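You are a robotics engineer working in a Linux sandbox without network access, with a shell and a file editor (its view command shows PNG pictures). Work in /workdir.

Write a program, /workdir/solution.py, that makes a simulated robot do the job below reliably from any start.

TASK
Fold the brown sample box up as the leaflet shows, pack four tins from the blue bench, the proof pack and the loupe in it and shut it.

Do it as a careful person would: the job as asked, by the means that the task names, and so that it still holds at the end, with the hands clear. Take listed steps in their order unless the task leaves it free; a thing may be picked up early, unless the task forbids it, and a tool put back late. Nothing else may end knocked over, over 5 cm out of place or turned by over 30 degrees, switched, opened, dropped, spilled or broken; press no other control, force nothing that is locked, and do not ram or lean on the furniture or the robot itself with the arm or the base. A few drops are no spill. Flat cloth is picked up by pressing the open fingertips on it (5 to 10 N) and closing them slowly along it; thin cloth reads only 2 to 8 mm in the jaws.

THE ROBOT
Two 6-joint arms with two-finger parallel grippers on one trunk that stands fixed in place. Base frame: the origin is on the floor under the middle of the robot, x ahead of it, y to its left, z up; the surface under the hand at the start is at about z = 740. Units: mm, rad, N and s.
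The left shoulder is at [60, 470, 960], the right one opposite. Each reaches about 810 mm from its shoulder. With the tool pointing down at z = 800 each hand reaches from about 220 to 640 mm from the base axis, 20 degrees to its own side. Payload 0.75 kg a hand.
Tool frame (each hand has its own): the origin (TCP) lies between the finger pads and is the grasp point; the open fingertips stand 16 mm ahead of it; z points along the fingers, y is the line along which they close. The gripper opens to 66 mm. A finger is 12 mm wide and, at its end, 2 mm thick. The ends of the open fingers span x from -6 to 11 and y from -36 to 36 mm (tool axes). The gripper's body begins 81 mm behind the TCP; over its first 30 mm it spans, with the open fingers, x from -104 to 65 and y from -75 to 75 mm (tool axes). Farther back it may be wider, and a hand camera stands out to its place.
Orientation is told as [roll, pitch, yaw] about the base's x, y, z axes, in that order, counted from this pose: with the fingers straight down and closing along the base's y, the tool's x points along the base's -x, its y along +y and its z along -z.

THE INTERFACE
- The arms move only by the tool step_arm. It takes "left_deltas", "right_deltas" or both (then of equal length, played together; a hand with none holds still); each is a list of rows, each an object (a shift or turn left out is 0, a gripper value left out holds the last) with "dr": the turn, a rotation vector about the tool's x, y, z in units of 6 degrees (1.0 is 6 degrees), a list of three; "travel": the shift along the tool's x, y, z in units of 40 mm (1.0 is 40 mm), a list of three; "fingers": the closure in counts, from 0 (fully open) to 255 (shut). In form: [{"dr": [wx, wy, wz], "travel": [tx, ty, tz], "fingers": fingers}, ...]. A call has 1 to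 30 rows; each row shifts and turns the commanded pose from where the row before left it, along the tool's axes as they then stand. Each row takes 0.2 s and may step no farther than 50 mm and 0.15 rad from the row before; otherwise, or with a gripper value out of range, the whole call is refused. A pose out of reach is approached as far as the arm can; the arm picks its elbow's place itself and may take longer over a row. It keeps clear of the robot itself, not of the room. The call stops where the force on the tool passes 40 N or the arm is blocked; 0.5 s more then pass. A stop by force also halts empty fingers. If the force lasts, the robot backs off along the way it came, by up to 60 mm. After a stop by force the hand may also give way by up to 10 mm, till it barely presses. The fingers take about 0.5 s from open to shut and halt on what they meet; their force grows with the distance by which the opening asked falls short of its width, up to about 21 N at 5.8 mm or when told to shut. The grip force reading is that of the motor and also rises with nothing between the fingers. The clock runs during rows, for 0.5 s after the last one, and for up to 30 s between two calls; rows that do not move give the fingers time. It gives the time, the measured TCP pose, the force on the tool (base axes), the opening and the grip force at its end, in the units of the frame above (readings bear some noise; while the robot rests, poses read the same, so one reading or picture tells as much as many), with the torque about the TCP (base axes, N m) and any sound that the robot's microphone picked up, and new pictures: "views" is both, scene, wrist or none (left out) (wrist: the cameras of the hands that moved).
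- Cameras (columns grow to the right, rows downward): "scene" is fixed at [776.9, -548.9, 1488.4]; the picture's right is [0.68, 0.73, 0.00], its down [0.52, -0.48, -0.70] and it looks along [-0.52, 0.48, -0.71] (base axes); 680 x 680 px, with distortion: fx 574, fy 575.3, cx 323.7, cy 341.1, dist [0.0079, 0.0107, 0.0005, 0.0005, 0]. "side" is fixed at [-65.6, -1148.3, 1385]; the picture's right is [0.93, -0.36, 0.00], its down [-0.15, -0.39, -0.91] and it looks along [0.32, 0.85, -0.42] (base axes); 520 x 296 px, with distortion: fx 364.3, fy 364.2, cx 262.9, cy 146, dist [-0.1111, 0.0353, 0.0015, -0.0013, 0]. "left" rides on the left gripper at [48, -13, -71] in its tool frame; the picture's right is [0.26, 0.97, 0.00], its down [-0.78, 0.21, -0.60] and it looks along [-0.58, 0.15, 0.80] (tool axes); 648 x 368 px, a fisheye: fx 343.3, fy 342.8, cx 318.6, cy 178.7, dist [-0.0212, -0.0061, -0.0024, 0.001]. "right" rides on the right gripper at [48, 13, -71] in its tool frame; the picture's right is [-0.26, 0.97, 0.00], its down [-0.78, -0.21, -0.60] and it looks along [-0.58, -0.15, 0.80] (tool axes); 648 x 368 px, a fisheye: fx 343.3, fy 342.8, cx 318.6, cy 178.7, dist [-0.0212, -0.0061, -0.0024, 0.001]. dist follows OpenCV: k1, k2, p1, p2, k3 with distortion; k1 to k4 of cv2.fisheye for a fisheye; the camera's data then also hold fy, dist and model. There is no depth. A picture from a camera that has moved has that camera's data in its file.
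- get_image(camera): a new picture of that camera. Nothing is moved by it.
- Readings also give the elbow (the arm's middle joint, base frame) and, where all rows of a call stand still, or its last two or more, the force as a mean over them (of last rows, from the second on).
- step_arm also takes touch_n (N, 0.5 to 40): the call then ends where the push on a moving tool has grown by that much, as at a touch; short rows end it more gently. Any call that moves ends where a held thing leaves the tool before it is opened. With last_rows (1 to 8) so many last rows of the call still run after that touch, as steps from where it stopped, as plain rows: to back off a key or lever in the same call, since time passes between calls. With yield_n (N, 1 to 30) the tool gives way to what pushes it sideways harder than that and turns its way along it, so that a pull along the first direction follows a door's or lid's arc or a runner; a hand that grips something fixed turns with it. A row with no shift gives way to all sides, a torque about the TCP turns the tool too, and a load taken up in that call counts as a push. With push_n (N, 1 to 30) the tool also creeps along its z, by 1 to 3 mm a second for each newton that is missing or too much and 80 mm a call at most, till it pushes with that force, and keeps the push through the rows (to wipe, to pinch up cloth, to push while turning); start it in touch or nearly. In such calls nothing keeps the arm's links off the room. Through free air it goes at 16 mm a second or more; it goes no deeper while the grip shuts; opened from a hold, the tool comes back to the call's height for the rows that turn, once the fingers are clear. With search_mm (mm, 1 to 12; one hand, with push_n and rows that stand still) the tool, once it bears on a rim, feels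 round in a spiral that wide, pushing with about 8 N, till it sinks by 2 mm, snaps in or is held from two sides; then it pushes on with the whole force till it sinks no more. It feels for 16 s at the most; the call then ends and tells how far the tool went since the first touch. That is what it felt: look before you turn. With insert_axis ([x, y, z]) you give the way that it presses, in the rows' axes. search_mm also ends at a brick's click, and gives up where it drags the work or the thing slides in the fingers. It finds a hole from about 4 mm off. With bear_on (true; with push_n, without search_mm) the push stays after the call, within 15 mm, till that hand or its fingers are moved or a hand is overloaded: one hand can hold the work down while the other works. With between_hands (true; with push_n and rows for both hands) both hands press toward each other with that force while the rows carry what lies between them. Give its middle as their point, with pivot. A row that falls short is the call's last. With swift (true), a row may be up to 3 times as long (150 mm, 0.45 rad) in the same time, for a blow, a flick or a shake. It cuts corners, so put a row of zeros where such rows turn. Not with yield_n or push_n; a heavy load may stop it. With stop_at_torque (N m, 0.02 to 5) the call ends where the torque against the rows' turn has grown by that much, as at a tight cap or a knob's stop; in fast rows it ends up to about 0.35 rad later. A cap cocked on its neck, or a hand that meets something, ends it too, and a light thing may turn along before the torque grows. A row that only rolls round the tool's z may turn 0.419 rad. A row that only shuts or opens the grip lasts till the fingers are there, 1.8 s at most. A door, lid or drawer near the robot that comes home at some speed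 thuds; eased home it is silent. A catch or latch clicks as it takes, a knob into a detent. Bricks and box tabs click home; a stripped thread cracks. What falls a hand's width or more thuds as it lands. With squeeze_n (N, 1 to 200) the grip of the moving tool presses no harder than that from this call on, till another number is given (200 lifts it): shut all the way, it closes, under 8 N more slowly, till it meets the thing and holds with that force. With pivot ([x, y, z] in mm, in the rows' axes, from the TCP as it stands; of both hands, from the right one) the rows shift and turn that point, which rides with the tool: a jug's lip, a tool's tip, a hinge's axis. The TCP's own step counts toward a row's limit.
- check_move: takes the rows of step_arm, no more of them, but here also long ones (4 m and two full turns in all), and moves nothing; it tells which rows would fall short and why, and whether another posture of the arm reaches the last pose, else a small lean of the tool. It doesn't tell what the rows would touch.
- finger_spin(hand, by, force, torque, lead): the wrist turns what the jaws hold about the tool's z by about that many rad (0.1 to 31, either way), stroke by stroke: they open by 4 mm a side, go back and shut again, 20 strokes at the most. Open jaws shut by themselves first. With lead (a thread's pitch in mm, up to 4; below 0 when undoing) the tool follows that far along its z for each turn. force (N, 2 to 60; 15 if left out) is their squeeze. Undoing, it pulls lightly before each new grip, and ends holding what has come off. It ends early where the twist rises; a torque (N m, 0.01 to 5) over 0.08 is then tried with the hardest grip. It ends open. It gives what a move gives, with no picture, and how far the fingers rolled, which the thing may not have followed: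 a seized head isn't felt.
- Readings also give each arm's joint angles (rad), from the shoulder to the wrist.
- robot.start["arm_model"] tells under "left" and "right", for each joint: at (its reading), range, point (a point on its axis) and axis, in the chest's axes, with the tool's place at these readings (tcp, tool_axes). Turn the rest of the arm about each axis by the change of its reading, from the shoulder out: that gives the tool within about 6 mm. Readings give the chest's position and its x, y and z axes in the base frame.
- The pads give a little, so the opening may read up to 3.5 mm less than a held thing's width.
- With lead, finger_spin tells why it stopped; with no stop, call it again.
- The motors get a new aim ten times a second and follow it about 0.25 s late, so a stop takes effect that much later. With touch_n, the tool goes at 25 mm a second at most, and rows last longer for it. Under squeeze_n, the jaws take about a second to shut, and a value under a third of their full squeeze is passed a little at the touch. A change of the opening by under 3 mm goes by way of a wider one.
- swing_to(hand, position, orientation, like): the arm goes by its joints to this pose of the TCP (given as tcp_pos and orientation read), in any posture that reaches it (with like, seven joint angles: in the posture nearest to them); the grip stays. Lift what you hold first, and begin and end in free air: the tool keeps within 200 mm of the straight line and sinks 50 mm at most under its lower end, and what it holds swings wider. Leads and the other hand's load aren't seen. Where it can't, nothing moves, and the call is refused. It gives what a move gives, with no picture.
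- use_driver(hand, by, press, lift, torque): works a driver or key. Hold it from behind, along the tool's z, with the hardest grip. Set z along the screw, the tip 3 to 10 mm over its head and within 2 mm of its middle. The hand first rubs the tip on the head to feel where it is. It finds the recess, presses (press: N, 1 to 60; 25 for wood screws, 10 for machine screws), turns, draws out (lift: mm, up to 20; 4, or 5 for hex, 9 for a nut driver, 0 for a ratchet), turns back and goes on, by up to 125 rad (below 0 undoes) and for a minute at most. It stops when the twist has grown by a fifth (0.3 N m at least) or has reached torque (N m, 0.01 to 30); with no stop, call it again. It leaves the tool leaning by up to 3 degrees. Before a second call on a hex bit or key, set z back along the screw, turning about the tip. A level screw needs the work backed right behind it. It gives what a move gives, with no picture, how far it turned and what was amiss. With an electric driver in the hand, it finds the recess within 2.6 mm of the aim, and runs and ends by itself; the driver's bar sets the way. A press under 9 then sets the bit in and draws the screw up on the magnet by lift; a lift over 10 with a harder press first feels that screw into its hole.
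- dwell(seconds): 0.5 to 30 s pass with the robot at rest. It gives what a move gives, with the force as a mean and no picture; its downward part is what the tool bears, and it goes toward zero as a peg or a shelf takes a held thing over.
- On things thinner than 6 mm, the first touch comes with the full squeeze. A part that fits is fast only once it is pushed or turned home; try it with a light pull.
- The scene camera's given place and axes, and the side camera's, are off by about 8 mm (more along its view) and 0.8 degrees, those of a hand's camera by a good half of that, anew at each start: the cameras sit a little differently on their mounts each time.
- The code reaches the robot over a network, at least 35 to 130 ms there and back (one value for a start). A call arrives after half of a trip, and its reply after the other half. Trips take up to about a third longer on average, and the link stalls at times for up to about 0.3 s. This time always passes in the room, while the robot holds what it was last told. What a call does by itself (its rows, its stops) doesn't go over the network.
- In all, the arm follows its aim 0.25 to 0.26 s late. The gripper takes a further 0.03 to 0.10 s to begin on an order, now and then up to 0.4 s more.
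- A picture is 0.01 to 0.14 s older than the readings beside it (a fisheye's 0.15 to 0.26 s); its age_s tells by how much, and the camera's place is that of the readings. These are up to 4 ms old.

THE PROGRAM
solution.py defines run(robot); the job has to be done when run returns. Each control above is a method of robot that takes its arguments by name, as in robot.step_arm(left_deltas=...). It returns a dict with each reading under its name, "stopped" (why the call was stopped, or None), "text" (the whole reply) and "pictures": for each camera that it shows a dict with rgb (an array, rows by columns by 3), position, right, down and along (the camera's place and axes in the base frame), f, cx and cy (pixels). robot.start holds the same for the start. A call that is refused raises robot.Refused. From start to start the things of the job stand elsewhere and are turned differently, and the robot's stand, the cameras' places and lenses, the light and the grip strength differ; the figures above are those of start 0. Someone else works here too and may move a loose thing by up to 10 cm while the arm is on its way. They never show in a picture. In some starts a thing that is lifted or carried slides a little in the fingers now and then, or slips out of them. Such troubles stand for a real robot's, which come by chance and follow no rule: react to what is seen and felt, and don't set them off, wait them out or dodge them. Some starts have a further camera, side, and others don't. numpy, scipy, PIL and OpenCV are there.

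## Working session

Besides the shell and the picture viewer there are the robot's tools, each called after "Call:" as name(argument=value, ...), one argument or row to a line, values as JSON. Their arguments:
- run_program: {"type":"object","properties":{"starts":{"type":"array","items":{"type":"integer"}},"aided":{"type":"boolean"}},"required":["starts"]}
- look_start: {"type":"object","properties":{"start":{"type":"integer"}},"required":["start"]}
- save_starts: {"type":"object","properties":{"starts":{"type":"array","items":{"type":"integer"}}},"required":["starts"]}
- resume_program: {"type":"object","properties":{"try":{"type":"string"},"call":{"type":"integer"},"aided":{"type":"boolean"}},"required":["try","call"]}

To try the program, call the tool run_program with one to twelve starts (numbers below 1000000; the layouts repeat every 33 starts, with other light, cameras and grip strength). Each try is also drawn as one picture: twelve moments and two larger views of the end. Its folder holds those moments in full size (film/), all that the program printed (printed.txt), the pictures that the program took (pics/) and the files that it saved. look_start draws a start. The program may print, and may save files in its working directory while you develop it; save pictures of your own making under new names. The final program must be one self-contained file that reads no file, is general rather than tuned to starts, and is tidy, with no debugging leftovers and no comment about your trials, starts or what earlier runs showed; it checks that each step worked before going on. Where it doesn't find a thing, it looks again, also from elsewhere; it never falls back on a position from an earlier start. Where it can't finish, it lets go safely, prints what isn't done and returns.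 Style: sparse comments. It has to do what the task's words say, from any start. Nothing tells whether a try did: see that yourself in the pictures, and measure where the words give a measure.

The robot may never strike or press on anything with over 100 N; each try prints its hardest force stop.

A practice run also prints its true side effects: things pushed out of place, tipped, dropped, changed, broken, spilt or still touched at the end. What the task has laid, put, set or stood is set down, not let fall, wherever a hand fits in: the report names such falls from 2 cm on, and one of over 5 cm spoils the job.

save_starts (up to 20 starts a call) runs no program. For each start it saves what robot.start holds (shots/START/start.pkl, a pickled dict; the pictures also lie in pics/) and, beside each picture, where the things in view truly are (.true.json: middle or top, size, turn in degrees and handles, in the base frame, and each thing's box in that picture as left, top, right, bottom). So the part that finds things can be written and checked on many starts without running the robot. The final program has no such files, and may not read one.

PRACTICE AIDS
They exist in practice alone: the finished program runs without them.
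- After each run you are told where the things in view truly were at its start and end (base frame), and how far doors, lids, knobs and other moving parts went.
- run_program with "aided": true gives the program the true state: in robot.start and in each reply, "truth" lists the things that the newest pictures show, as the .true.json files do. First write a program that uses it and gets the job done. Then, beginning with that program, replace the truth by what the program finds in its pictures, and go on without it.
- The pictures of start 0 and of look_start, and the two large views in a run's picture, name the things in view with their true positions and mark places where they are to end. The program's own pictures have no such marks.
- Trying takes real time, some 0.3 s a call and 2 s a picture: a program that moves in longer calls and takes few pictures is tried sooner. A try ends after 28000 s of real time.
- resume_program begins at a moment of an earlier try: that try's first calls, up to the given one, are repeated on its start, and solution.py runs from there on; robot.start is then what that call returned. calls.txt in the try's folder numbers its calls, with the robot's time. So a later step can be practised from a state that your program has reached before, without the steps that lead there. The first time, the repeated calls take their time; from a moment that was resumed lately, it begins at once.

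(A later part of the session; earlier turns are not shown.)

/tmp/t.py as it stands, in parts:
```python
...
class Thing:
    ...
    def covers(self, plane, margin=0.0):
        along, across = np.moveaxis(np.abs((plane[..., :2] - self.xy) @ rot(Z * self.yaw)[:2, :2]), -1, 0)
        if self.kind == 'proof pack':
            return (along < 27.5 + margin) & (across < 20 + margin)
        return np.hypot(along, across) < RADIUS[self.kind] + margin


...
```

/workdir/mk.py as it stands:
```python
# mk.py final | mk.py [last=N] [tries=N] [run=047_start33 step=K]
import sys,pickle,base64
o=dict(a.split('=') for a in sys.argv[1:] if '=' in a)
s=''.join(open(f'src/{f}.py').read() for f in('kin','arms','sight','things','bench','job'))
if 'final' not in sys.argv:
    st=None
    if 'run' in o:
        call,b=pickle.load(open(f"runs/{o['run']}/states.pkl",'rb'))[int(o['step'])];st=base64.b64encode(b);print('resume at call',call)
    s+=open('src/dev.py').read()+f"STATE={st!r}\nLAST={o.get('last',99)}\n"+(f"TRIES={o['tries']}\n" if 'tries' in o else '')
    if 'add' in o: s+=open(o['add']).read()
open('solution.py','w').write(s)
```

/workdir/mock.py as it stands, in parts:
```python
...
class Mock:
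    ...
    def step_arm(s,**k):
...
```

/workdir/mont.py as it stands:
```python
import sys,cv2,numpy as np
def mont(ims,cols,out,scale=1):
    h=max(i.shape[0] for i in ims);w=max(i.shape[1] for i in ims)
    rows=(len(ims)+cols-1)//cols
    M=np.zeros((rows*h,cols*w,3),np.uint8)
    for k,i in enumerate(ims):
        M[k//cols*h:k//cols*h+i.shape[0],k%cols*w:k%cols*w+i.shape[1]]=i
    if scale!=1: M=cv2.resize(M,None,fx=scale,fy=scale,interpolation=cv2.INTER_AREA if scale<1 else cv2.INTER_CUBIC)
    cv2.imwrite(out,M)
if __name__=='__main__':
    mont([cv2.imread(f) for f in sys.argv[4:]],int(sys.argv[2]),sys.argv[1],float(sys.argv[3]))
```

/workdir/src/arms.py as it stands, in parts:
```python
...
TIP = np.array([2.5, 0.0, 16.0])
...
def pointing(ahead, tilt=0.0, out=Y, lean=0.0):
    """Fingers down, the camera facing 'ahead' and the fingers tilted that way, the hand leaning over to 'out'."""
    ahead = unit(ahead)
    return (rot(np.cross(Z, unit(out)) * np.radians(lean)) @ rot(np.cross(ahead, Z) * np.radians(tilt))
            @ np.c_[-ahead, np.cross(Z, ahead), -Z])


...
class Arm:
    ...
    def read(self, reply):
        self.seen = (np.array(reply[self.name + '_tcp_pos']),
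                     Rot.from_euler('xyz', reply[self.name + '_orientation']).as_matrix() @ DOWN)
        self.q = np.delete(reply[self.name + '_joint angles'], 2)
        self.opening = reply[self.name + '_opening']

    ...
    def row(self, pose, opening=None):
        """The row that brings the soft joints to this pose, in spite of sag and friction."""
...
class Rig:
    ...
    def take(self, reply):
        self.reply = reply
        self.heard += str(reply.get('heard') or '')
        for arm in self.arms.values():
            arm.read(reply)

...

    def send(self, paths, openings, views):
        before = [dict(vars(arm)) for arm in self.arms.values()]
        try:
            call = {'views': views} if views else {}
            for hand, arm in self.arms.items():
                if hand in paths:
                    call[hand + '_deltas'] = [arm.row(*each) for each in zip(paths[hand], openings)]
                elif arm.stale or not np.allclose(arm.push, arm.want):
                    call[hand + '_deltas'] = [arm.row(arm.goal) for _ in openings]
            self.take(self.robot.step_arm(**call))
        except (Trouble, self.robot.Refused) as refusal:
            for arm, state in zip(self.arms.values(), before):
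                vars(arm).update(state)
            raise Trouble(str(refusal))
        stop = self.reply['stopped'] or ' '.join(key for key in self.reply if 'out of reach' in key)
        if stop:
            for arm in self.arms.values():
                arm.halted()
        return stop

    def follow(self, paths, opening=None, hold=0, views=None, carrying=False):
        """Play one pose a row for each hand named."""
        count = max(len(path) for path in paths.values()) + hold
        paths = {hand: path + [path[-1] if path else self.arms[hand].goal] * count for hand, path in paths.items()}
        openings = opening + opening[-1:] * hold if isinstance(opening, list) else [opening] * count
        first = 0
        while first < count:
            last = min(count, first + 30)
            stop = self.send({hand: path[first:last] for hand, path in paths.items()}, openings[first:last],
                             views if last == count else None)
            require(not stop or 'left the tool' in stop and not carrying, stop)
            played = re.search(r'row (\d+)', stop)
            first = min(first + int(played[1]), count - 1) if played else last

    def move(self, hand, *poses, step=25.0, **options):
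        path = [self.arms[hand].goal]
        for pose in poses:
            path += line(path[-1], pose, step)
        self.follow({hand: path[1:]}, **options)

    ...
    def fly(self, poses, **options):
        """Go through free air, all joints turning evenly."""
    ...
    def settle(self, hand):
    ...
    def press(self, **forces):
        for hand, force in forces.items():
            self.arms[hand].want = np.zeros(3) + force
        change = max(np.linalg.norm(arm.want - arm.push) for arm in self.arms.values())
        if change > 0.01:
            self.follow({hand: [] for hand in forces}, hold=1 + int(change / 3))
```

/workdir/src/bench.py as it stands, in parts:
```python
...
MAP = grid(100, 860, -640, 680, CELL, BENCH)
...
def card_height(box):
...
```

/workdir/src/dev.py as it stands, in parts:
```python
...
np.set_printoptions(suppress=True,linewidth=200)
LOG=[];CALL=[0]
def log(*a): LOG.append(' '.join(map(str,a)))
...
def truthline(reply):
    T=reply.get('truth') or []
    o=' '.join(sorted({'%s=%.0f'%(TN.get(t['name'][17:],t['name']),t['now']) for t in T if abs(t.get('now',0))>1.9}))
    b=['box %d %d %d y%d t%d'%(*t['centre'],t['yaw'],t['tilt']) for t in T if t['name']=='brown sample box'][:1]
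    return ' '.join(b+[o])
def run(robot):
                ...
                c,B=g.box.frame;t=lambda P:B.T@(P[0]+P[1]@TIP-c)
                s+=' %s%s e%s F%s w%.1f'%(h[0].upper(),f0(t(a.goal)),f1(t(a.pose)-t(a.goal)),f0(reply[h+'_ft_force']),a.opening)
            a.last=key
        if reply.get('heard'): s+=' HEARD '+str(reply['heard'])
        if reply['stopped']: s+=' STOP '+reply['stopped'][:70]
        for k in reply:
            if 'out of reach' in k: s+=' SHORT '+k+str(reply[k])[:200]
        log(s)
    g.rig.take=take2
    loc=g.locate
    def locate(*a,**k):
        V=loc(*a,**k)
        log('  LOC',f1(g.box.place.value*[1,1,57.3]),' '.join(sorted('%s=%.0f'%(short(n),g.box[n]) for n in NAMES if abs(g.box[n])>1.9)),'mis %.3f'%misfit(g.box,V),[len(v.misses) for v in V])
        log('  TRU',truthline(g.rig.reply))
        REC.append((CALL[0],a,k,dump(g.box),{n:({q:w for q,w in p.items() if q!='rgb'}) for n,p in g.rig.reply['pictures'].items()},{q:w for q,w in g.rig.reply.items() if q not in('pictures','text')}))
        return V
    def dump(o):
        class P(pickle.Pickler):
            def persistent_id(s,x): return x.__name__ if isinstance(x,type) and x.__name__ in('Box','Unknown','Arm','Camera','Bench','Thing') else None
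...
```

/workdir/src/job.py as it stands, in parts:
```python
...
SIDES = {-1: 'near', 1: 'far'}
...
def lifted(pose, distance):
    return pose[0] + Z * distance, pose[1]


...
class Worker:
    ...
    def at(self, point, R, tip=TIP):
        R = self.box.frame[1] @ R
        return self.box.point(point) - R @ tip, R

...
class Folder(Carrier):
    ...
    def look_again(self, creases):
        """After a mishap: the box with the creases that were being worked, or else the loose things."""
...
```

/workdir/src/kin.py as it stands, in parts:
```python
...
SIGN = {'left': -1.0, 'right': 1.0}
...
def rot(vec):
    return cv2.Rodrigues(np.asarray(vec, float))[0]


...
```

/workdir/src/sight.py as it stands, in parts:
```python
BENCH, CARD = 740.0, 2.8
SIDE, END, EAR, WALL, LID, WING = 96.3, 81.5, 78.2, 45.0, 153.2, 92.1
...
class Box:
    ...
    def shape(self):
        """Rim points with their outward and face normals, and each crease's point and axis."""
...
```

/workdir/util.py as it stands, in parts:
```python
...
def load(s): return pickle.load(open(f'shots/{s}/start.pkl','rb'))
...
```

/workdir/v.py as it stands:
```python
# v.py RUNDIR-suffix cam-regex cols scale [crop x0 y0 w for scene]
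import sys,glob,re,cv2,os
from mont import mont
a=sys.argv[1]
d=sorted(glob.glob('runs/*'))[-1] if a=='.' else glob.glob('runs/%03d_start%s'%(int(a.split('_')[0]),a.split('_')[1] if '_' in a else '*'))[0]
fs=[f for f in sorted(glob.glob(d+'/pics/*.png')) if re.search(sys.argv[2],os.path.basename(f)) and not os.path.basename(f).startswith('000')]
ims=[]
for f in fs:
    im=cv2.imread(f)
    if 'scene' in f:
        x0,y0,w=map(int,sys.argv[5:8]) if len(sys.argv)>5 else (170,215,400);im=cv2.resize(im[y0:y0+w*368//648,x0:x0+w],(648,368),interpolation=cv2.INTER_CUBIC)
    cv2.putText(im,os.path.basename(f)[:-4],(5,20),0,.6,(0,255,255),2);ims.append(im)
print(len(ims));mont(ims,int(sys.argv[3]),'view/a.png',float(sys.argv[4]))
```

```bash
cd /workdir && grep CAL runs/047_*/log.txt | cut -c1-220
python3 - <<'E'
s=open('/workdir/src/dev.py').read()
s=s.replace("""        log(s)
    g.rig.take=take2
""","""        if SPY[0] and reply.get('pictures'): s+=' | '+truthline(reply)
        log(s)
    g.rig.take=take2
    send=g.rig.send
    g.rig.send=lambda p,o,v:send(p,o,v or (None if mock else SPY[0]))
""").replace("LOG=[];CALL=[0]","LOG=[];CALL=[0];SPY=[None]")
open('/workdir/src/dev.py','w').write(s)
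E
cat > exp/f1.py <<'E'
def test(self):
    rig=self.rig
    for hand,su,sv,roll,force,tilt in (('right',-1,-1,2,4,0),('right',-1,-1,1,4,0),('right',-1,-1,3,4,0),('right',1,-1,2,4,15),('left',-1,1,2,4,0),('left',1,1,2,4,20)):
        log('TRY',hand,su,sv,roll,force,tilt)
        arm=self.arms[hand]
        def pose(z,lean,deg=0):
            R=pointing(Y*SIGN[hand],tilt,su*X,lean-deg)
            turn=rot(np.cross(su*X,Z)*np.radians(deg))
            return self.at([su*SIDE,0,CARD/2]+turn@[su*22.3,sv*98,z-CARD/2],R,TIP+X*6*(tilt>5))
        try:
            rig.fly({hand:pose(60,roll)},opening=56)
            rig.move(hand,pose(10,roll),step=12);rig.settle(hand)
            arm.want=-force*Z
            rig.move(hand,pose(2,roll),step=4,hold=1)
            for w in (50,45.5,41): rig.move(hand,opening=w,hold=1)
            rig.move(hand,pose(0,0),step=1,hold=2)
            rig.move(hand,opening=0,hold=3,views='wrist')
            log('lean',np.degrees(arm.pose[1][2,1]))
            rig.press(**{hand:0})
            if arm.opening>34:
                SPY[0]='both'
                rig.move(hand,pose(0,0,10),pose(8,0,10),step=3,hold=1)
                SPY[0]=None
                rig.move(hand,pose(1,0),step=3,hold=1)
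            rig.move(hand,opening=arm.opening+5,hold=2)
            rig.move(hand,pose(60,0))
            self.locate([hand])
        except Trouble as e:
            log('TROUBLE',e);self.look_again([])
def steps(self):
    yield 0,0,0
    yield 0,0,0
    yield 'test',partial(test,self),[]
Folder.steps=steps
E
python3 mk.py run=047_start57 step=2 add=exp/f1.py tries=1
```

```text
runs/047_start44/log.txt:  CAL (0.7,-0.2,0.1,-2.1,-0.7,2.1) (1.0,-0.1,-0.4,-1.0,-1.1,2.5) edge 201.0 box (426.0,-21.7,11.8) box 426 -23 741 y12 t0 
runs/047_start45/log.txt:  CAL (1.7,0.4,-0.3,-6.6,-0.7,1.1) (-0.4,-0.5,-0.3,3.7,-1.6,2.2) edge 251.0 box (402.5,65.9,-3.5) box 403 59 741 y-4 t0 
runs/047_start46/log.txt:  CAL (0.6,0.1,-0.0,-1.5,0.3,1.9) (1.5,-0.1,-0.2,-3.6,0.9,-0.1) edge 99.0 box (413.8,-54.7,16.4) box 421 -56 741 y17 t0 
runs/047_start49/log.txt:  CAL (-0.0,-0.4,0.1,0.9,-1.3,-4.3) (0.9,0.0,-0.3,-1.9,-1.3,-0.4) edge 253.0 box (424.5,-81.1,-3.8) box 423 -80 741 y-4 t0 
runs/047_start53/log.txt:  CAL (-0.8,-0.6,0.2,3.9,0.6,2.3) (-0.1,-0.3,-0.2,-0.1,2.4,2.3) edge 247.0 box (469.3,-25.4,-7.3) box 476 -22 741 y-7 t0 
runs/047_start57/log.txt:  CAL (0.3,-0.2,-0.3,1.6,-2.8,1.2) (-0.7,-0.4,-0.3,0.7,0.3,-2.5) edge 209.0 box (361.8,-65.6,-2.2) box 358 -62 741 y-2 t0 
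resume at call 22
```

```bash
cd /workdir && python3 mk.py run=047_start44 step=2 add=exp/f1.py tries=1; grep -A3 THINGS runs/047_start44/log.txt | grep THINGS
```

```text
resume at call 53
  THINGS t(289,-205)0.93 t(337,400)0.92 t(500,380)0.92 t(392,-274)0.91 l(558,234)0.84 p(535,-265)0.68 PACKED 
  THINGS t(284,-224)0.93 t(337,400)0.92 t(500,380)0.92 t(392,-274)0.91 l(580,232)0.84 p(535,-265)0.68 PACKED 
```

Call:
resume_program(
  try="047_start44",
  call=53,
  aided=true,
)

```text
start 44: the program ran to its end; ended at 236 s after 81 calls; force stops 0; side effects: none; picture: runs/048_start44/film.png
truly, at the start (base frame, mm): brown sample box middle [426.0, -23.0, 741.0], turned 12.0 degrees; tin middle [287.0, -208.0, 749.0], turned -165.0 degrees; brown sample box inside top [425.0, -22.0, 743.0], turned 12.0 degrees; tin middle [501.0, 380.0, 749.0], turned 176.0 degrees; tin middle [336.0, 400.0, 749.0], turned -159.0 degrees; tin middle [391.0, -278.0, 749.0], turned 81.0 degrees; proof pack middle [535.0, -269.0, 749.0], turned -69.0 degrees; loupe middle [561.0, 234.0, 749.0], turned -39.0 degrees; brown sample box left front ear middle [331.0, -152.0, 741.0], turned to -0.0 degrees (shut 90.0, open 0.0); brown sample box left lid wing middle [277.0, 156.0, 741.0], turned to 0.0 degrees (shut 90.0, open 0.0); brown sample box left side middle [309.0, -48.0, 741.0], turned to 0.0 degrees (shut 90.0, open 0.0); brown sample box lid middle [384.0, 176.0, 741.0], turned to 0.0 degrees (shut 90.0, open 0.0); brown sample box front wall middle [447.0, -126.0, 741.0], turned to -0.0 degrees (shut 90.0, open 0.0); brown sample box wall top middle [452.0, -151.0, 741.0], turned to -0.0 degrees (shut 90.0, open 0.0); brown sample box lid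 flap middle [365.0, 268.0, 741.0], turned to 0.0 degrees (shut 90.0, open 0.0); brown sample box left back ear middle [288.0, 54.0, 741.0], turned to 0.0 degrees (shut 90.0, open 0.0)
truly, at the end (base frame, mm): brown sample box middle [434.0, -31.0, 742.0], turned 12.0 degrees; tin middle [280.0, -227.0, 749.0], turned -165.0 degrees; brown sample box inside top [434.0, -29.0, 743.0], turned 12.0 degrees; tin middle [501.0, 380.0, 749.0], turned 176.0 degrees; tin middle [336.0, 400.0, 749.0], turned -159.0 degrees; tin middle [391.0, -278.0, 749.0], turned 81.0 degrees; proof pack middle [535.0, -269.0, 749.0], turned -69.0 degrees; loupe middle [583.0, 231.0, 749.0], turned -38.0 degrees; brown sample box lid flap middle [372.0, 261.0, 742.0], turned to 0.0 degrees (shut 90.0, open 0.0); brown sample box lid middle [392.0, 168.0, 741.0], turned to -0.0 degrees (shut 90.0, open 0.0); brown sample box left front ear middle [340.0, -160.0, 742.0], turned to 1.1 degrees (shut 90.0, open 0.0); brown sample box inner wall middle [467.0, -183.0, 742.0], turned to -0.1 degrees (shut 90.0, open 0.0); brown sample box left lid wing middle [284.0, 148.0, 742.0], turned to 0.2 degrees (shut 90.0, open 0.0); brown sample box right lid wing middle [498.0, 194.0, 742.0], turned to 0.2 degrees (shut 90.0, open 0.0); brown sample box wall top middle [461.0, -158.0, 742.0], turned to 0.5 degrees (shut 90.0, open 0.0); brown sample box front wall middle [456.0, -133.0, 742.0], turned to -0.1 degrees (shut 90.0, open 0.0)
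truly, parts that move: brown sample box left front ear turns from 90 (shut) to 0 (open) degrees: -0 at the start, -0.5 to 3.9 on the way, 1.1 at the end; brown sample box left lid wing turns from 90 (shut) to 0 (open) degrees: 0 at the start, 0 to 0.2 on the way, 0.2 at the end; brown sample box left side turns from 90 (shut) to 0 (open) degrees: 0 at the start, -0.1 to 9.3 on the way, 0.1 at the end; brown sample box lid turns from 90 (shut) to 0 (open) degrees: 0 at the start, 0 to 0.2 on the way, -0 at the end; brown sample box front wall turns from 90 (shut) to 0 (open) degrees: -0 at the start, -0.1 to 0.6 on the way, -0.1 at the end; brown sample box wall top turns from 90 (shut) to 0 (open) degrees: -0 at the start, -0 to 0.6 on the way, 0.5 at the end; brown sample box lid flap turns from 90 (shut) to 0 (open) degrees: 0 at the start, 0 to 0 on the way, 0 at the end; brown sample box left back ear turns from 90 (shut) to 0 (open) degrees: 0 at the start, -0.3 to 0.6 on the way, 0.1 at the end
END OK 236 s
```

```bash
cd /workdir && grep -v "^[0-9]* [0-9]*s $" runs/048_start44/log.txt | grep -v "LOC\|look:" | cut -c1-150
```

```text
STEP 2 test call 53
TRY right -1 -1 2 4 0
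54 124s  R(-119,-98,60) e(-2.3,-2.5,-1.9) F(-6,-7,2) w56.1
55 126s  R(-119,-98,10) e(-1.7,-1.7,-1.7) F(2,2,4) w56.1
58 128s  R(-119,-98,2) e(0.4,0.1,0.8) F(-6,-7,11) w55.7
59 129s  R(-119,-98,2) e(2.1,0.3,0.9) F(-6,-9,10) w49.5
60 130s  R(-119,-98,2) e(2.2,0.5,0.9) F(-4,-5,11) w47.7
61 131s  R(-119,-98,2) e(1.9,1.3,0.5) F(-4,-5,11) w43.1
62 133s  R(-119,-98,0) e(1.9,1.1,3.6) F(-9,-10,15) w43.1
63 134s  R(-119,-98,0) e(5.4,0.6,3.4) F(-4,-6,13) w0.0
lean 0.08311528867606897
64 135s  R(-119,-98,0) e(5.4,0.7,3.4) F(0,-2,11) w0.0
65 137s  R(-119,-98,0) e(5.4,0.8,3.6) F(-1,-1,-0) w6.0
66 138s  R(-119,-98,60) e(1.4,1.8,-0.2) F(0,-1,-7) w6.0
  TRU box 421 -26 742 y11 t0 
TRY right -1 -1 1 4 0
68 143s  R(-119,-98,60) e(-2.7,0.1,-3.8) F(-6,-8,2) w55.5
69 145s  R(-119,-98,10) e(-2.2,0.6,-3.7) F(1,3,3) w55.5
72 148s  R(-119,-98,2) e(0.5,0.1,1.1) F(-7,-8,11) w55.2
73 149s  R(-119,-98,2) e(1.6,0.1,1.0) F(-3,-6,10) w50.1
74 150s  R(-119,-98,2) e(1.4,0.5,1.0) F(-6,-8,9) w47.0
75 151s  R(-119,-98,2) e(1.3,1.0,1.0) F(-1,-2,10) w43.2
76 152s  R(-119,-98,0) e(1.3,1.0,3.5) F(-7,-8,12) w43.2
77 154s  R(-119,-98,0) e(2.9,0.5,3.4) F(-4,-5,12) w0.0
lean 0.03062716080779063
78 155s  R(-119,-98,0) e(2.9,0.6,3.5) F(-3,-6,8) w0.0
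79 156s  R(-119,-98,0) e(2.9,0.5,3.6) F(-0,-0,-0) w6.0
80 157s  R(-119,-98,60) e(1.7,0.5,1.1) F(0,-0,-7) w6.0
  TRU box 419 -27 742 y10 t0 
TRY right -1 -1 3 4 0
82 162s  R(-119,-98,60) e(-3.2,-1.0,-4.6) F(-6,-8,3) w56.0
83 164s  R(-119,-98,10) e(-1.9,0.2,-2.4) F(2,3,4) w56.0
86 167s  R(-119,-98,2) e(0.1,-0.3,0.3) F(-2,-2,9) w55.7
87 168s  R(-119,-98,2) e(1.5,-0.3,0.3) F(-5,-6,7) w49.7
88 169s  R(-119,-98,2) e(1.6,-0.2,0.3) F(-3,-5,8) w47.6
89 170s  R(-119,-98,2) e(1.2,0.2,0.3) F(-0,-0,9) w42.2
90 171s  R(-119,-98,0) e(0.8,0.2,3.5) F(-7,-8,10) w41.6
91 173s  R(-119,-98,0) e(0.6,0.1,1.9) F(-6,-6,6) w38.3
lean 0.37914103544939715
92 174s  R(-119,-98,0) e(0.6,0.2,1.9) F(-7,-9,3) w38.3
93 175s  R(-117,-98,12) e(0.4,-0.9,2.2) F(-1,-0,-8) w38.3 | box 421 -26 746 y10 t2 ns=9
94 177s  R(-119,-98,1) e(1.7,0.1,2.6) F(8,10,-6) w38.3
95 179s  R(-119,-98,1) e(1.8,-0.0,2.7) F(-1,-2,-1) w43.3
96 180s  R(-119,-98,60) e(0.4,-0.5,1.7) F(-0,-1,-7) w43.3
  TRU box 433 -26 742 y12 t0 
TRY right 1 -1 2 4 15
TROUBLE the right arm cannot reach there
98 184s look_again:2>retreat:6 L(188,225,189) e(-1.7,1.1,-6.0) F(-6,3,0) w60.5 R(-130,-245,220) e(-0.2,-0.1,-0.0) F(6,4,-1) w66.0
99 187s look_again:2>retreat:12 L(-4,323,219) e(0.8,-0.5,-1.7) F(10,-3,0) w65.5
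100 188s look_again:2>retreat:13
101 189s look_again:2>retreat:6
102 189s look_again:2>retreat:12 R(-130,-242,219) e(-0.6,-1.5,1.4) F(-1,-1,2) w66.0
103 190s look_again:2>retreat:13
  TRU box 433 -26 742 y12 t0 
TRY left -1 1 2 4 0
105 195s  L(-119,98,60) e(-0.7,0.5,0.3) F(-5,9,3) w55.5
106 196s  L(-119,98,10) e(-0.9,0.0,-0.5) F(2,-1,4) w55.5
107 198s  L(-119,98,2) e(-1.6,1.3,-0.4) F(-1,1,14) w55.4
108 198s  L(-119,98,2) e(0.4,1.2,-0.6) F(-2,4,13) w50.4
109 199s  L(-119,98,2) e(1.4,1.3,-0.2) F(-4,8,12) w47.5
110 200s  L(-119,98,2) e(0.1,1.2,-0.2) F(-1,0,13) w44.1
111 202s  L(-119,98,0) e(0.2,0.8,2.7) F(-7,12,14) w44.0
112 203s  L(-119,98,0) e(-0.5,0.4,-0.0) F(-3,7,11) w38.3
lean -0.1105568423285328
113 204s  L(-119,98,0) e(-0.5,0.3,0.1) F(-5,9,7) w38.3
114 206s  L(-117,98,12) e(0.4,-0.5,-1.1) F(0,-2,-7) w38.3 | box 437 -28 745 y12 t2 ns=8
115 208s  L(-119,98,1) e(-0.4,-0.6,-0.4) F(7,-12,-6) w38.3
116 209s  L(-119,98,1) e(-0.6,-1.2,-0.6) F(2,-4,-6) w43.3
117 210s  L(-119,98,60) e(-0.0,-1.0,-2.3) F(1,-2,-7) w43.3
  TRU box 437 -29 742 y13 t0 
TRY left 1 1 2 4 20
119 216s  L(119,92,62) e(-0.7,1.5,-1.1) F(-12,8,2) w56.0
120 218s  L(119,92,12) e(-0.2,0.3,-1.6) F(1,-1,4) w56.0
123 220s  L(119,92,4) e(0.2,-0.9,-1.9) F(-3,2,8) w56.2
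124 221s  L(119,92,4) e(-1.1,-1.6,-2.1) F(-12,8,10) w50.4
125 222s  L(119,92,4) e(-0.6,-1.8,-2.2) F(-13,8,8) w46.6
126 223s  L(119,92,4) e(0.4,-1.5,-1.9) F(-6,5,8) w41.3
127 225s  L(119,92,2) e(0.4,-1.6,1.2) F(15,-9,-1) w41.3
128 226s  L(119,92,2) e(1.1,-1.4,1.6) F(8,-6,1) w38.1
lean 0.08765617086663638
129 227s  L(119,92,2) e(0.9,-1.1,1.7) F(11,-7,-4) w38.1
130 229s  L(117,92,14) e(1.3,-0.4,-0.1) F(13,-10,-7) w38.1 | box 437 -30 745 y12 t2 fbe=4 fs=10
131 230s  L(119,92,3) e(-0.2,-0.8,0.3) F(-14,9,4) w38.1
132 232s  L(119,92,3) e(0.3,-0.5,0.3) F(5,-2,0) w43.1
133 233s  L(119,92,62) e(2.6,-1.3,-0.5) F(2,-1,-6) w43.1
  TRU box 434 -31 742 y12 t0 
```

```bash
cd /workdir
python3 - <<'E'
s=open('/workdir/src/arms.py').read()
s=s.replace("""    def send(self, paths, openings, views):
        before = [dict(vars(arm)) for arm in self.arms.values()]
        try:
            call = {'views': views} if views else {}
""","""    def send(self, paths, openings, **call):
        before = [dict(vars(arm)) for arm in self.arms.values()]
        try:
""").replace("""hold=0, views=None, carrying=False):""","""hold=0, carrying=False, **options):""").replace("""                             views if last == count else None)""","""                             **(options if last == count else {}))""")
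open('/workdir/src/arms.py','w').write(s)
s=open('/workdir/src/dev.py').read()
s=s.replace("lambda p,o,v:send(p,o,v or (None if mock else SPY[0]))","lambda p,o,**k:send(p,o,**({'views':SPY[0]} if SPY[0] and not mock else {})|k)")
open('/workdir/src/dev.py','w').write(s)
E
cat > exp/f1.py <<'E'
def test(self):
    rig=self.rig
    for hand,su,sv,roll,force,tilt,mode,top in (('right',-1,-1,2,3,0,'ramp',0),('right',-1,-1,2,3,0,'sq',0),('right',-1,-1,1,3,15,'sq',0),('right',-1,-1,3,3,15,'sq',0),('right',-1,-1,2,3,30,'sq',0),('right',-1,-1,2,3,15,'ramp',0),('right',1,-1,2,3,30,'sq',0),('right',-1,-1,2,3,15,'sq',48),('left',1,1,2,3,20,'sq',48)):
        log('TRY',hand,su,sv,roll,force,tilt,mode)
        arm=self.arms[hand]
        def pose(z,lean,deg=0):
            R=pointing(Y*SIGN[hand],tilt,su*X,lean-deg)
            turn=rot(np.cross(su*X,Z)*np.radians(deg))
            return self.at([su*SIDE,0,CARD/2]+turn@[su*22.3,sv*98,z-CARD/2],R,TIP+X*6*(tilt>5))
        try:
            rig.fly({hand:pose(60,roll)},opening=54)
            rig.move(hand,pose(10,roll),step=12);rig.settle(hand)
            arm.want=-force*Z
            rig.move(hand,pose(2,roll),step=4,hold=1)
            if mode=='ramp':
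                rows=[arm.row(arm.goal)|{'fingers':float(255*(1-w/66))} for w in np.linspace(48,37,15)]
                arm.asked=37;rig.take(rig.robot.step_arm(**{hand+'_deltas':rows}))
            else: rig.move(hand,opening=0,hold=10,squeeze_n=7.5)
            rig.move(hand,pose(0,0),step=1,hold=2)
            rig.move(hand,opening=0,hold=3,squeeze_n=200);log('w',arm.opening,rig.reply[hand+'_grasp_force'])
            rig.press(**{hand:0})
            if arm.opening>34 and top:
                SPY[0]='both'
                for a,b in ((0,16),(16,32),(32,top)): rig.move(hand,*[pose(0,0,d) for d in np.linspace(a,b,4)[1:]],step=3,hold=1)
                rig.move(hand,*[pose(0,0,d) for d in np.linspace(top,24,4)[1:]],step=3,hold=1)
                SPY[0]=None
            rig.move(hand,opening=arm.opening+5,hold=2)
            rig.move(hand,lifted(arm.goal,60))
            self.locate([hand],{SIDES[su]+' side':(top/2,0,50)})
        except Trouble as e:
            log('TROUBLE',e);self.look_again([])
def steps(self):
    yield 0,0,0
    yield 0,0,0
    yield 'test',partial(test,self),[]
Folder.steps=steps
E
python3 mk.py run=047_start44 step=2 add=exp/f1.py tries=1
```

```text
resume at call 53
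```

Call:
resume_program(
  try="047_start44",
  call=53,
  aided=true,
)

```text
start 44: the program ran to its end; ended at 330 s after 117 calls; force stops 3, the hardest at 56 N; side effects: none; picture: runs/049_start44/film.png
truly, at the start (base frame, mm): brown sample box middle [426.0, -23.0, 741.0], turned 12.0 degrees; tin middle [287.0, -208.0, 749.0], turned -165.0 degrees; brown sample box inside top [425.0, -22.0, 743.0], turned 12.0 degrees; tin middle [501.0, 380.0, 749.0], turned 176.0 degrees; tin middle [336.0, 400.0, 749.0], turned -159.0 degrees; tin middle [391.0, -278.0, 749.0], turned 81.0 degrees; proof pack middle [535.0, -269.0, 749.0], turned -69.0 degrees; loupe middle [561.0, 234.0, 749.0], turned -39.0 degrees; brown sample box left front ear middle [331.0, -152.0, 741.0], turned to -0.0 degrees (shut 90.0, open 0.0); brown sample box left lid wing middle [277.0, 156.0, 741.0], turned to 0.0 degrees (shut 90.0, open 0.0); brown sample box left side middle [309.0, -48.0, 741.0], turned to 0.0 degrees (shut 90.0, open 0.0); brown sample box lid middle [384.0, 176.0, 741.0], turned to 0.0 degrees (shut 90.0, open 0.0); brown sample box front wall middle [447.0, -126.0, 741.0], turned to -0.0 degrees (shut 90.0, open 0.0); brown sample box wall top middle [452.0, -151.0, 741.0], turned to -0.0 degrees (shut 90.0, open 0.0); brown sample box lid flap middle [365.0, 268.0, 741.0], turned to 0.0 degrees (shut 90.0, open 0.0); brown sample box left back ear middle [288.0, 54.0, 741.0], turned to 0.0 degrees (shut 90.0, open 0.0)
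truly, at the end (base frame, mm): brown sample box middle [401.0, -154.0, 743.0], turned 24.0 degrees; tin middle [255.0, -239.0, 749.0], turned -168.0 degrees; brown sample box inside top [400.0, -152.0, 744.0], turned 24.0 degrees; tin middle [501.0, 380.0, 749.0], turned 176.0 degrees; tin middle [336.0, 400.0, 749.0], turned -159.0 degrees; tin middle [437.0, -309.0, 749.0], turned 85.0 degrees; proof pack middle [535.0, -269.0, 749.0], turned -68.0 degrees; loupe middle [583.0, 231.0, 749.0], turned -38.0 degrees; brown sample box left front ear middle [336.0, -300.0, 745.0], turned to 1.1 degrees (shut 90.0, open 0.0); brown sample box inner wall middle [463.0, -293.0, 766.0], turned to -0.0 degrees (shut 90.0, open 0.0); brown sample box wall top middle [453.0, -271.0, 758.0], turned to 1.4 degrees (shut 90.0, open 0.0); brown sample box front wall middle [443.0, -248.0, 750.0], turned to 15.9 degrees (shut 90.0, open 0.0); brown sample box left side middle [292.0, -203.0, 743.0], turned to 1.2 degrees (shut 90.0, open 0.0); brown sample box lid flap middle [279.0, 118.0, 742.0], turned to 0.3 degrees (shut 90.0, open 0.0); brown sample box right front ear middle [552.0, -203.0, 752.0], turned to -1.0 degrees (shut 90.0, open 0.0); brown sample box left back ear middle [250.0, -108.0, 742.0], turned to 1.1 degrees (shut 90.0, open 0.0)
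truly, parts that move: brown sample box left front ear turns from 90 (shut) to 0 (open) degrees: -0 at the start, -9.5 to 1.9 on the way, 1.1 at the end; brown sample box left lid wing turns from 90 (shut) to 0 (open) degrees: 0 at the start, 0 to 0 on the way, 0 at the end; brown sample box left side turns from 90 (shut) to 0 (open) degrees: 0 at the start, 0 to 10.9 on the way, 1.2 at the end; brown sample box lid turns from 90 (shut) to 0 (open) degrees: 0 at the start, 0 to 0.1 on the way, 0.1 at the end; brown sample box front wall turns from 90 (shut) to 0 (open) degrees: -0 at the start, -2.5 to 32.6 on the way, 15.9 at the end; brown sample box wall top turns from 90 (shut) to 0 (open) degrees: -0 at the start, -0 to 2.1 on the way, 1.4 at the end; brown sample box lid flap turns from 90 (shut) to 0 (open) degrees: 0 at the start, 0 to 0.3 on the way, 0.3 at the end; brown sample box left back ear turns from 90 (shut) to 0 (open) degrees: 0 at the start, 0 to 2.2 on the way, 1.1 at the end
END OK 330 s
```

```bash
cd /workdir && grep -v "^[0-9]* [0-9]*s $" runs/049_start44/log.txt | grep -v "TRU\|look:\|,6[0-9]) e\|,1[0-3]) e.*w5" | cut -c1-130
```

```text
STEP 2 test call 53
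TRY right -1 -1 2 3 0 ramp
59 129s  R(-119,-98,2) e(-0.5,-1.0,0.6) F(-1,-2,13) w53.7
60 158s  R(-119,-98,2) e(-0.8,0.5,0.8) F(-2,-2,11) w41.3
61 159s  R(-119,-98,0) e(-1.3,0.8,3.3) F(-10,-12,17) w39.7
62 160s  R(-119,-98,0) e(-1.6,0.9,1.2) F(-6,-6,12) w38.3
w 38.3 28.5
63 161s  R(-119,-98,0) e(-1.5,1.0,1.2) F(-5,-7,7) w38.3
64 163s  R(-119,-98,0) e(-1.6,1.1,1.3) F(-1,-2,1) w43.3
  LOC (420.4,-143.5,24.5) ns=7 mis 0.100 [199, 222]
TRY right -1 -1 2 3 0 sq
69 172s  STOP stopped in row 1 (right hand): the force on the tool passed its limit 
TROUBLE stopped in row 1 (right hand): the force on the tool passed its limit at 56 N (the readings are from after the stop); the 
70 173s look_again:2>retreat:6 L(292,283,189) e(-0.4,0.4,-4.3) F(16,-8,3) w60.5 R(-112,-96,21) e(-0.5,-0.2,-0.0) F(2,0,8) w54.2
71 176s look_again:2>retreat:12 L(125,419,219) e(0.1,-0.2,-0.1) F(9,-4,1) w65.5
72 177s look_again:2>retreat:13
73 179s look_again:2>retreat:6 R(-112,-96,21) e(-0.6,0.2,0.2) F(1,1,1) w66.0
74 182s look_again:2>retreat:11 R(-142,-100,184) e(-0.5,0.7,-2.0) F(-0,-0,-8) w66.0
75 183s look_again:2>retreat:12 R(-116,-108,219) e(-0.8,-0.6,-2.1) F(-10,-4,-3) w66.0
76 184s look_again:2>retreat:13
  LOC (422.6,-136.5,22.3) ns=15 mis 0.090 [195, 208, 204]
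TRY right -1 -1 1 3 15 sq
83 193s  R(-119,-92,4) e(6.5,2.4,15.4) F(0,-1,5) w53.7 STOP stopped in row 4 (right hand): the force on the tool passed its limit 
TROUBLE stopped in row 4 (right hand): the force on the tool passed its limit at 40 N (the readings are from after the stop); the 
84 194s look_again:2>retreat:6 L(102,417,220) e(1.0,1.4,-0.4) F(-2,1,2) w65.5 R(-112,-90,19) e(0.2,0.3,-0.2) F(2,1,11) w53.7
85 194s look_again:2>retreat:12 L(104,418,219) e(0.0,1.2,-2.3) F(-8,3,-3) w65.5
86 195s look_again:2>retreat:13
87 197s look_again:2>retreat:6 R(-112,-90,19) e(0.7,1.0,0.4) F(1,1,2) w65.9
88 200s look_again:2>retreat:11 R(-143,-112,184) e(-0.6,-0.6,-3.5) F(0,1,-7) w65.9
89 201s look_again:2>retreat:12 R(-116,-118,219) e(-0.6,-0.6,-4.3) F(-8,-5,-3) w65.9
90 202s look_again:2>retreat:13
  LOC (429.2,-127.1,24.6) ns=9 mis 0.110 [195, 216, 187]
TRY right -1 -1 3 3 15 sq
97 212s  R(-119,-92,4) e(5.4,2.9,13.9) F(0,0,7) w53.4 STOP stopped in row 4 (right hand): the force on the tool passed its limit 
TROUBLE stopped in row 4 (right hand): the force on the tool passed its limit at 40 N (the readings are from after the stop); the 
98 212s look_again:2>retreat:6 L(112,407,218) e(-0.0,1.2,-1.0) F(4,-1,2) w65.5 R(-113,-89,17) e(0.2,0.5,0.3) F(3,1,5) w53.8
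99 213s look_again:2>retreat:12 L(110,408,219) e(-0.9,-0.1,-1.4) F(10,-5,1) w65.5
100 214s look_again:2>retreat:13
101 216s look_again:2>retreat:6 R(-113,-89,17) e(1.1,1.1,0.4) F(3,1,2) w65.7
102 219s look_again:2>retreat:11 R(-146,-110,184) e(-0.6,-1.2,-3.9) F(-0,1,-8) w65.8
103 220s look_again:2>retreat:12 R(-131,-119,219) e(0.1,-1.7,-5.1) F(-8,-5,-3) w65.8
104 221s look_again:2>retreat:13
  LOC (434.5,-117.4,26.3) ns=8 mis 0.110 [195, 224, 172]
TRY right -1 -1 2 3 30 sq
111 230s  R(-119,-93,5) e(3.3,-0.4,2.3) F(-7,-2,17) w53.2
112 234s  R(-119,-93,5) e(7.0,-0.5,2.0) F(-4,1,12) w38.9
113 235s  R(-119,-93,3) e(6.6,-0.5,3.6) F(-6,1,13) w38.9
w 38.3 31.0
115 238s  R(-119,-93,3) e(6.3,-0.6,3.6) F(-5,0,9) w38.3
116 240s  R(-119,-93,3) e(6.6,0.2,3.8) F(-3,-1,2) w43.3
  LOC (431.4,-130.3,26.5)  mis 0.102 [235, 216]
TRY right -1 -1 2 3 15 ramp
124 251s  R(-119,-92,4) e(2.5,0.5,6.9) F(-10,-5,32) w52.7
125 255s  R(-119,-92,4) e(8.5,0.5,6.8) F(-5,-1,24) w36.8
126 256s  R(-119,-92,2) e(8.7,0.5,9.2) F(-11,-4,26) w36.3
127 258s  R(-119,-92,2) e(11.8,0.1,9.4) F(-4,-0,23) w0.0
w 0.0 24.1
128 259s  R(-119,-92,2) e(11.8,0.1,9.4) F(-5,-0,20) w0.0
129 261s  R(-119,-92,2) e(13.2,1.3,10.4) F(3,0,2) w6.0
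  LOC (418.7,-139.4,25.8) ns=2 mis 0.076 [246, 235]
TRY right 1 -1 2 3 30 sq
TROUBLE the right arm cannot reach there
134 269s look_again:2>retreat:12 L(134,412,219) e(0.7,0.4,0.3) F(-1,0,4) w65.5
135 270s look_again:2>retreat:13
137 273s look_again:2>retreat:11 R(99,-124,185) e(-0.3,-0.1,1.4) F(11,3,-4) w65.5
138 276s look_again:2>retreat:12 R(-118,-110,219) e(2.2,-0.3,2.8) F(9,4,1) w65.5
139 277s look_again:2>retreat:13
  LOC (417.3,-138.1,25.6) ns=5 mis 0.072 [207, 248, 237]
TRY right -1 -1 2 3 15 sq
146 285s  R(-119,-92,4) e(0.9,-1.9,5.3) F(-5,-3,24) w52.5
147 292s  R(-119,-92,4) e(6.8,-1.8,5.1) F(3,3,17) w0.0
148 293s  R(-119,-92,2) e(6.9,-1.7,7.1) F(-7,-2,21) w0.0
w 0.0 25.8
150 295s  R(-119,-92,2) e(6.8,-1.7,7.2) F(-6,-2,17) w0.0
151 297s  R(-119,-92,2) e(8.0,-0.3,8.4) F(3,1,2) w6.0
  LOC (401.8,-151.7,25.6) ns=6 mis 0.083 [238, 211]
TRY left 1 1 2 3 20 sq
159 310s  L(119,92,4) e(-0.5,2.8,-1.7) F(-10,10,10) w53.6
160 314s  L(119,92,4) e(1.2,1.2,-2.6) F(4,-5,6) w38.8
161 316s  L(119,92,2) e(0.7,1.6,-0.5) F(9,-9,-4) w38.8
w 38.2 31.9
163 318s  L(119,92,2) e(0.6,2.1,-0.3) F(4,-4,-7) w38.2
164 319s  L(118,92,8) e(0.8,-2.0,3.4) F(13,-16,-6) w38.2 | box 403 -157 745 y25 t1 fs=16
165 321s  L(115,92,14) e(0.0,-1.4,2.2) F(-0,2,3) w38.2 | box 403 -157 744 y25 t1 fs=32
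166 322s  L(111,92,18) e(0.1,-1.0,2.7) F(-6,13,6) w38.2 | box 403 -155 744 y25 t1 fs=48
167 324s  L(116,92,11) e(1.4,-0.1,1.6) F(1,-0,-7) w38.2 | box 401 -154 743 y24 t1 fs=25
168 325s  L(116,92,11) e(1.3,-0.7,2.4) F(2,-2,-5) w43.2
169 326s  L(116,92,71) e(1.9,0.4,0.7) F(2,-2,-7) w43.2
  LOC (399.9,-150.4,24.1) fs=25 ns=7 mis 0.107 [262, 219]
```

```bash
cd /workdir && ls runs/049_start44/pics | grep png | head -12 | tr '\n' ' '; grep -n "^6[4-6] \|TRU" runs/049_start44/log.txt | head -6; python3 v.py 49 '^0(0[1-9]|1[0-9]|2[0-2])' 2 0.8
```

```text
086_right.png 086_scene.png 098_left.png 098_right.png 098_scene.png 113_left.png 113_right.png 113_scene.png 128_left.png 128_right.png 128_scene.png 142_right.png 14:64 163s  R(-119,-98,0) e(-1.6,1.1,1.3) F(-1,-2,1) w43.3
15:65 164s  R(-119,-98,60) e(-0.0,1.5,-0.0) F(0,-0,-8) w43.3
16:66 167s locate:2>look:3 R(-120,-249,219) e(1.0,2.8,-1.6) F(11,6,-1) w66.0
18:  TRU box 413 -145 754 y22 t4 
33:  TRU box 423 -139 754 y22 t3 
51:  TRU box 429 -131 751 y24 t4 front=5
0Traceback (most recent call last):
  File "/workdir/v.py", line 13, in <module>
    print(len(ims));mont(ims,int(sys.argv[3]),'view/a.png',float(sys.argv[4]))
                    ~~~~^^^^^^^^^^^^^^^^^^^^^^^^^^^^^^^^^^^^^^^^^^^^^^^^^^^^^^
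  File "/workdir/mont.py", line 3, in mont
    h=max(i.shape[0] for i in ims);w=max(i.shape[1] for i in ims)
ValueError: max() iterable argument is empty
```

```bash
cd /workdir && python3 v.py 49 '^086' 2 0.8; ls runs/049_start44/film
```

```text
2
00_120s.png
01_158s.png
02_176s.png
03_195s.png
04_214s.png
05_235s.png
06_264s.png
07_293s.png
08_317s.png
09_321s.png
10_324s.png
11_330s.png
```

View /workdir/view/a.png

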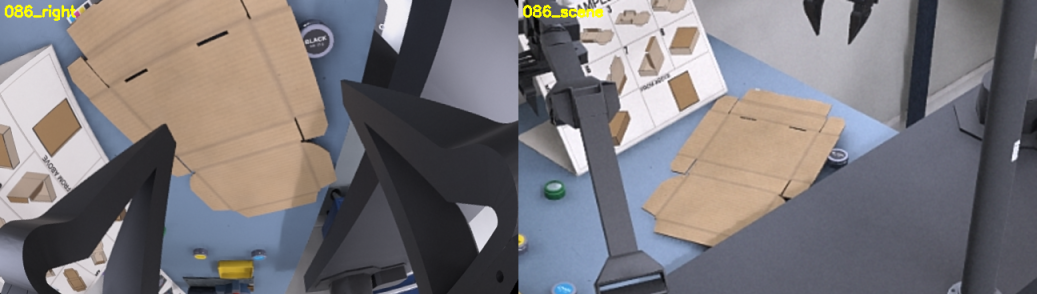

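```bash
cd /workdir
cat > exp/st.py <<'E'
import pickle,zlib,io,sys
sys.path.insert(0,'/workdir')
src=''.join(open(f'/workdir/src/{f}.py').read() for f in('kin','arms','sight','things','bench','job'))
exec(compile(src,'prog','exec'))
class U(pickle.Unpickler):
    def persistent_load(s,n): return globals()[n]
def undump(b): return U(io.BytesIO(zlib.decompress(b))).load()
def state(run,step): return undump(pickle.load(open(f'/workdir/runs/{run}/states.pkl','rb'))[step][1])[2]
def draw(bench,box,things):
    im=np.zeros(MAP.shape[:2]+(3,),np.uint8);im[bench.inland>0]=(200,120,60);h=bench.height
    im[h>0]=np.c_[0*h[h>0],0*h[h>0]+40,np.clip(90+h[h>0]*1.5,0,255)];im[card_height(box)>0]=(90,150,190)
    for t in things: im[t.covers(MAP)]=255
    return np.ascontiguousarray(im.transpose(1,0,2)[::-1,::-1])
E
python3 - <<'E'
exec(open('/workdir/exp/st.py').read())
from mont import mont
ims=[]
for s in (44,45,46,49,53,57):
    d=state(f'047_start{s}',1);ims.append(draw(d['bench'],d['box'],d['things']))
    ims.append(cv2.resize(cv2.imread(f'/workdir/runs/047_start{s}/pics/029_scene.png' if s==57 else f'/workdir/runs/047_start{s}/pics/001_scene.png')[150:540],(660,380)))
mont(ims,4,'/workdir/view/a.png',0.7)
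E
```

```text
(no output)
```

View /workdir/view/a.png

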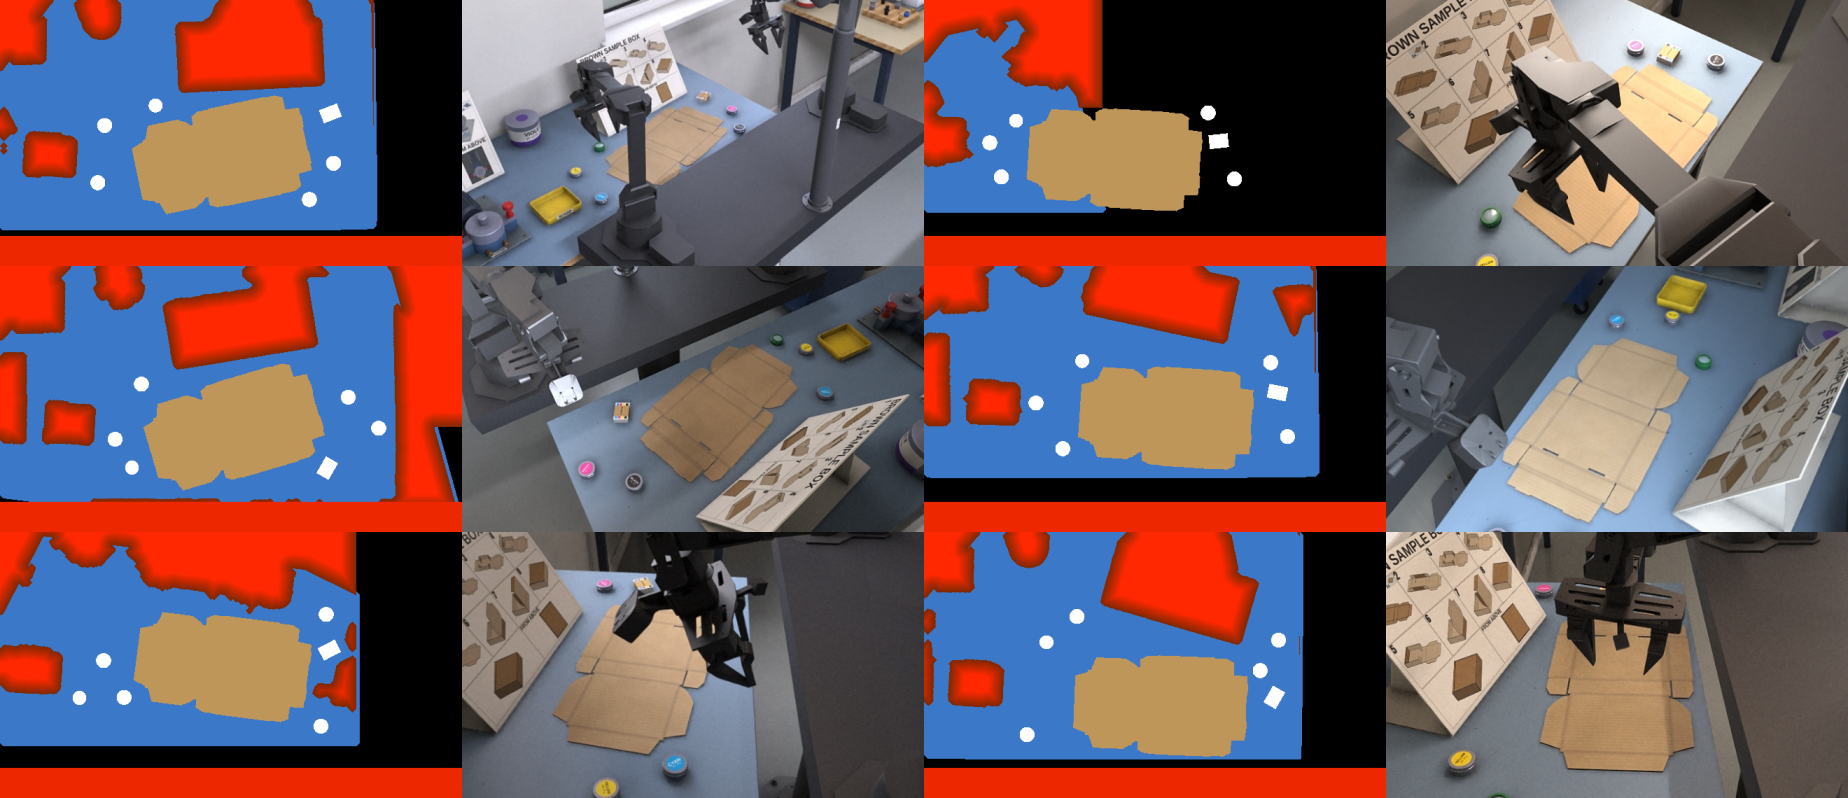

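```bash
cd /workdir && cat runs/047_start45/pics/002_left.json; echo; ls runs/046_start33; sed -n 1,30p exp/off.py | cut -c1-200
```

```text
{"position": [307.8, 186.9, 1114.3], "right": [-0.2366, 0.9678, 0.0863], "down": [0.9355, 0.2029, 0.2891], "along": [0.2623, 0.1491, -0.9534], "f": 343.3, "cx": 318.6, "cy": 178.7, "fy": 342.8, "dist": [-0.0212, -0.0061, -0.0024, 0.001], "model": "fisheye", "age_s": 0.168}
calls.txt
film
film.png
log.pkl
ov.pkl
pics
printed.txt
solution.py
from scipy.optimize import least_squares
import pickle,sys,time,glob
for f in('kin','arms','sight','things'): exec(compile(open(f'src/{f}.py').read(),f,'exec'))
from mont import mont
np.set_printoptions(suppress=True,linewidth=190)
REF={'back wall':(0,104.2),'lid':(0,203.2),'lid flap':(0,297.8),'inner wall':(0,-155.7),'front wall':(0,-104.3),'wall top':(0,-130.3),'left lid wing':(-109.2,206.1),'right lid wing':(109.2,206.1),'lef
def boxpose(T):
    A=[];B=[]
    for t in T:
        if t['name'].startswith('brown') and t['name'][17:] in REF: A.append(complex(*REF[t['name'][17:]]));B.append(complex(*t['centre'][:2]))
    A=np.array(A);B=np.array(B);a=np.angle(np.sum((B-B.mean())*np.conj(A-A.mean())));c=B.mean()-A.mean()*np.exp(1j*a)
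    return np.array([c.real,c.imag,a])
def draw(v,box=None):
    im=np.clip(v.balanced,0,255).astype(np.uint8)[...,::-1].copy()
    b=box or v.edges[0]
    cs,_=cv2.findContours(v.silhouette(b),cv2.RETR_LIST,cv2.CHAIN_APPROX_NONE);cv2.drawContours(im,cs,-1,(0,0,255),1)
    if v.edges:
        for p in v.edges[3]: cv2.circle(im,tuple(np.round(p).astype(int)),1,(0,255,0),-1)
    return im
def calib(L,use=range(12)):
    cams={h:Camera(Unknown([.02,.008,.008,.025,.03,.03])) for h in HANDS};cams.update(scene=Camera(),side=Camera())
    V=[];box=None;known=set()
    for i in [k+12*j for k in use for j in(0,1)]+list(range(24,len(L)-1)):
        h,l=L[i];v=View(cams[h],l['pictures'][h],Arm(h,l) if h in HANDS else None);v.i=i
        if h not in known:
            sc,seen=v.find_blank();v.sc=sc
            if sc<.15: continue
            box=box or Box(seen);align(v,seen,box);known.add(h)
        match(box,[v],(30,20,12,6,4) if len(V)<8 or h not in HANDS else (12,6,4),V);V.append(v)
    for h in HANDS:
```

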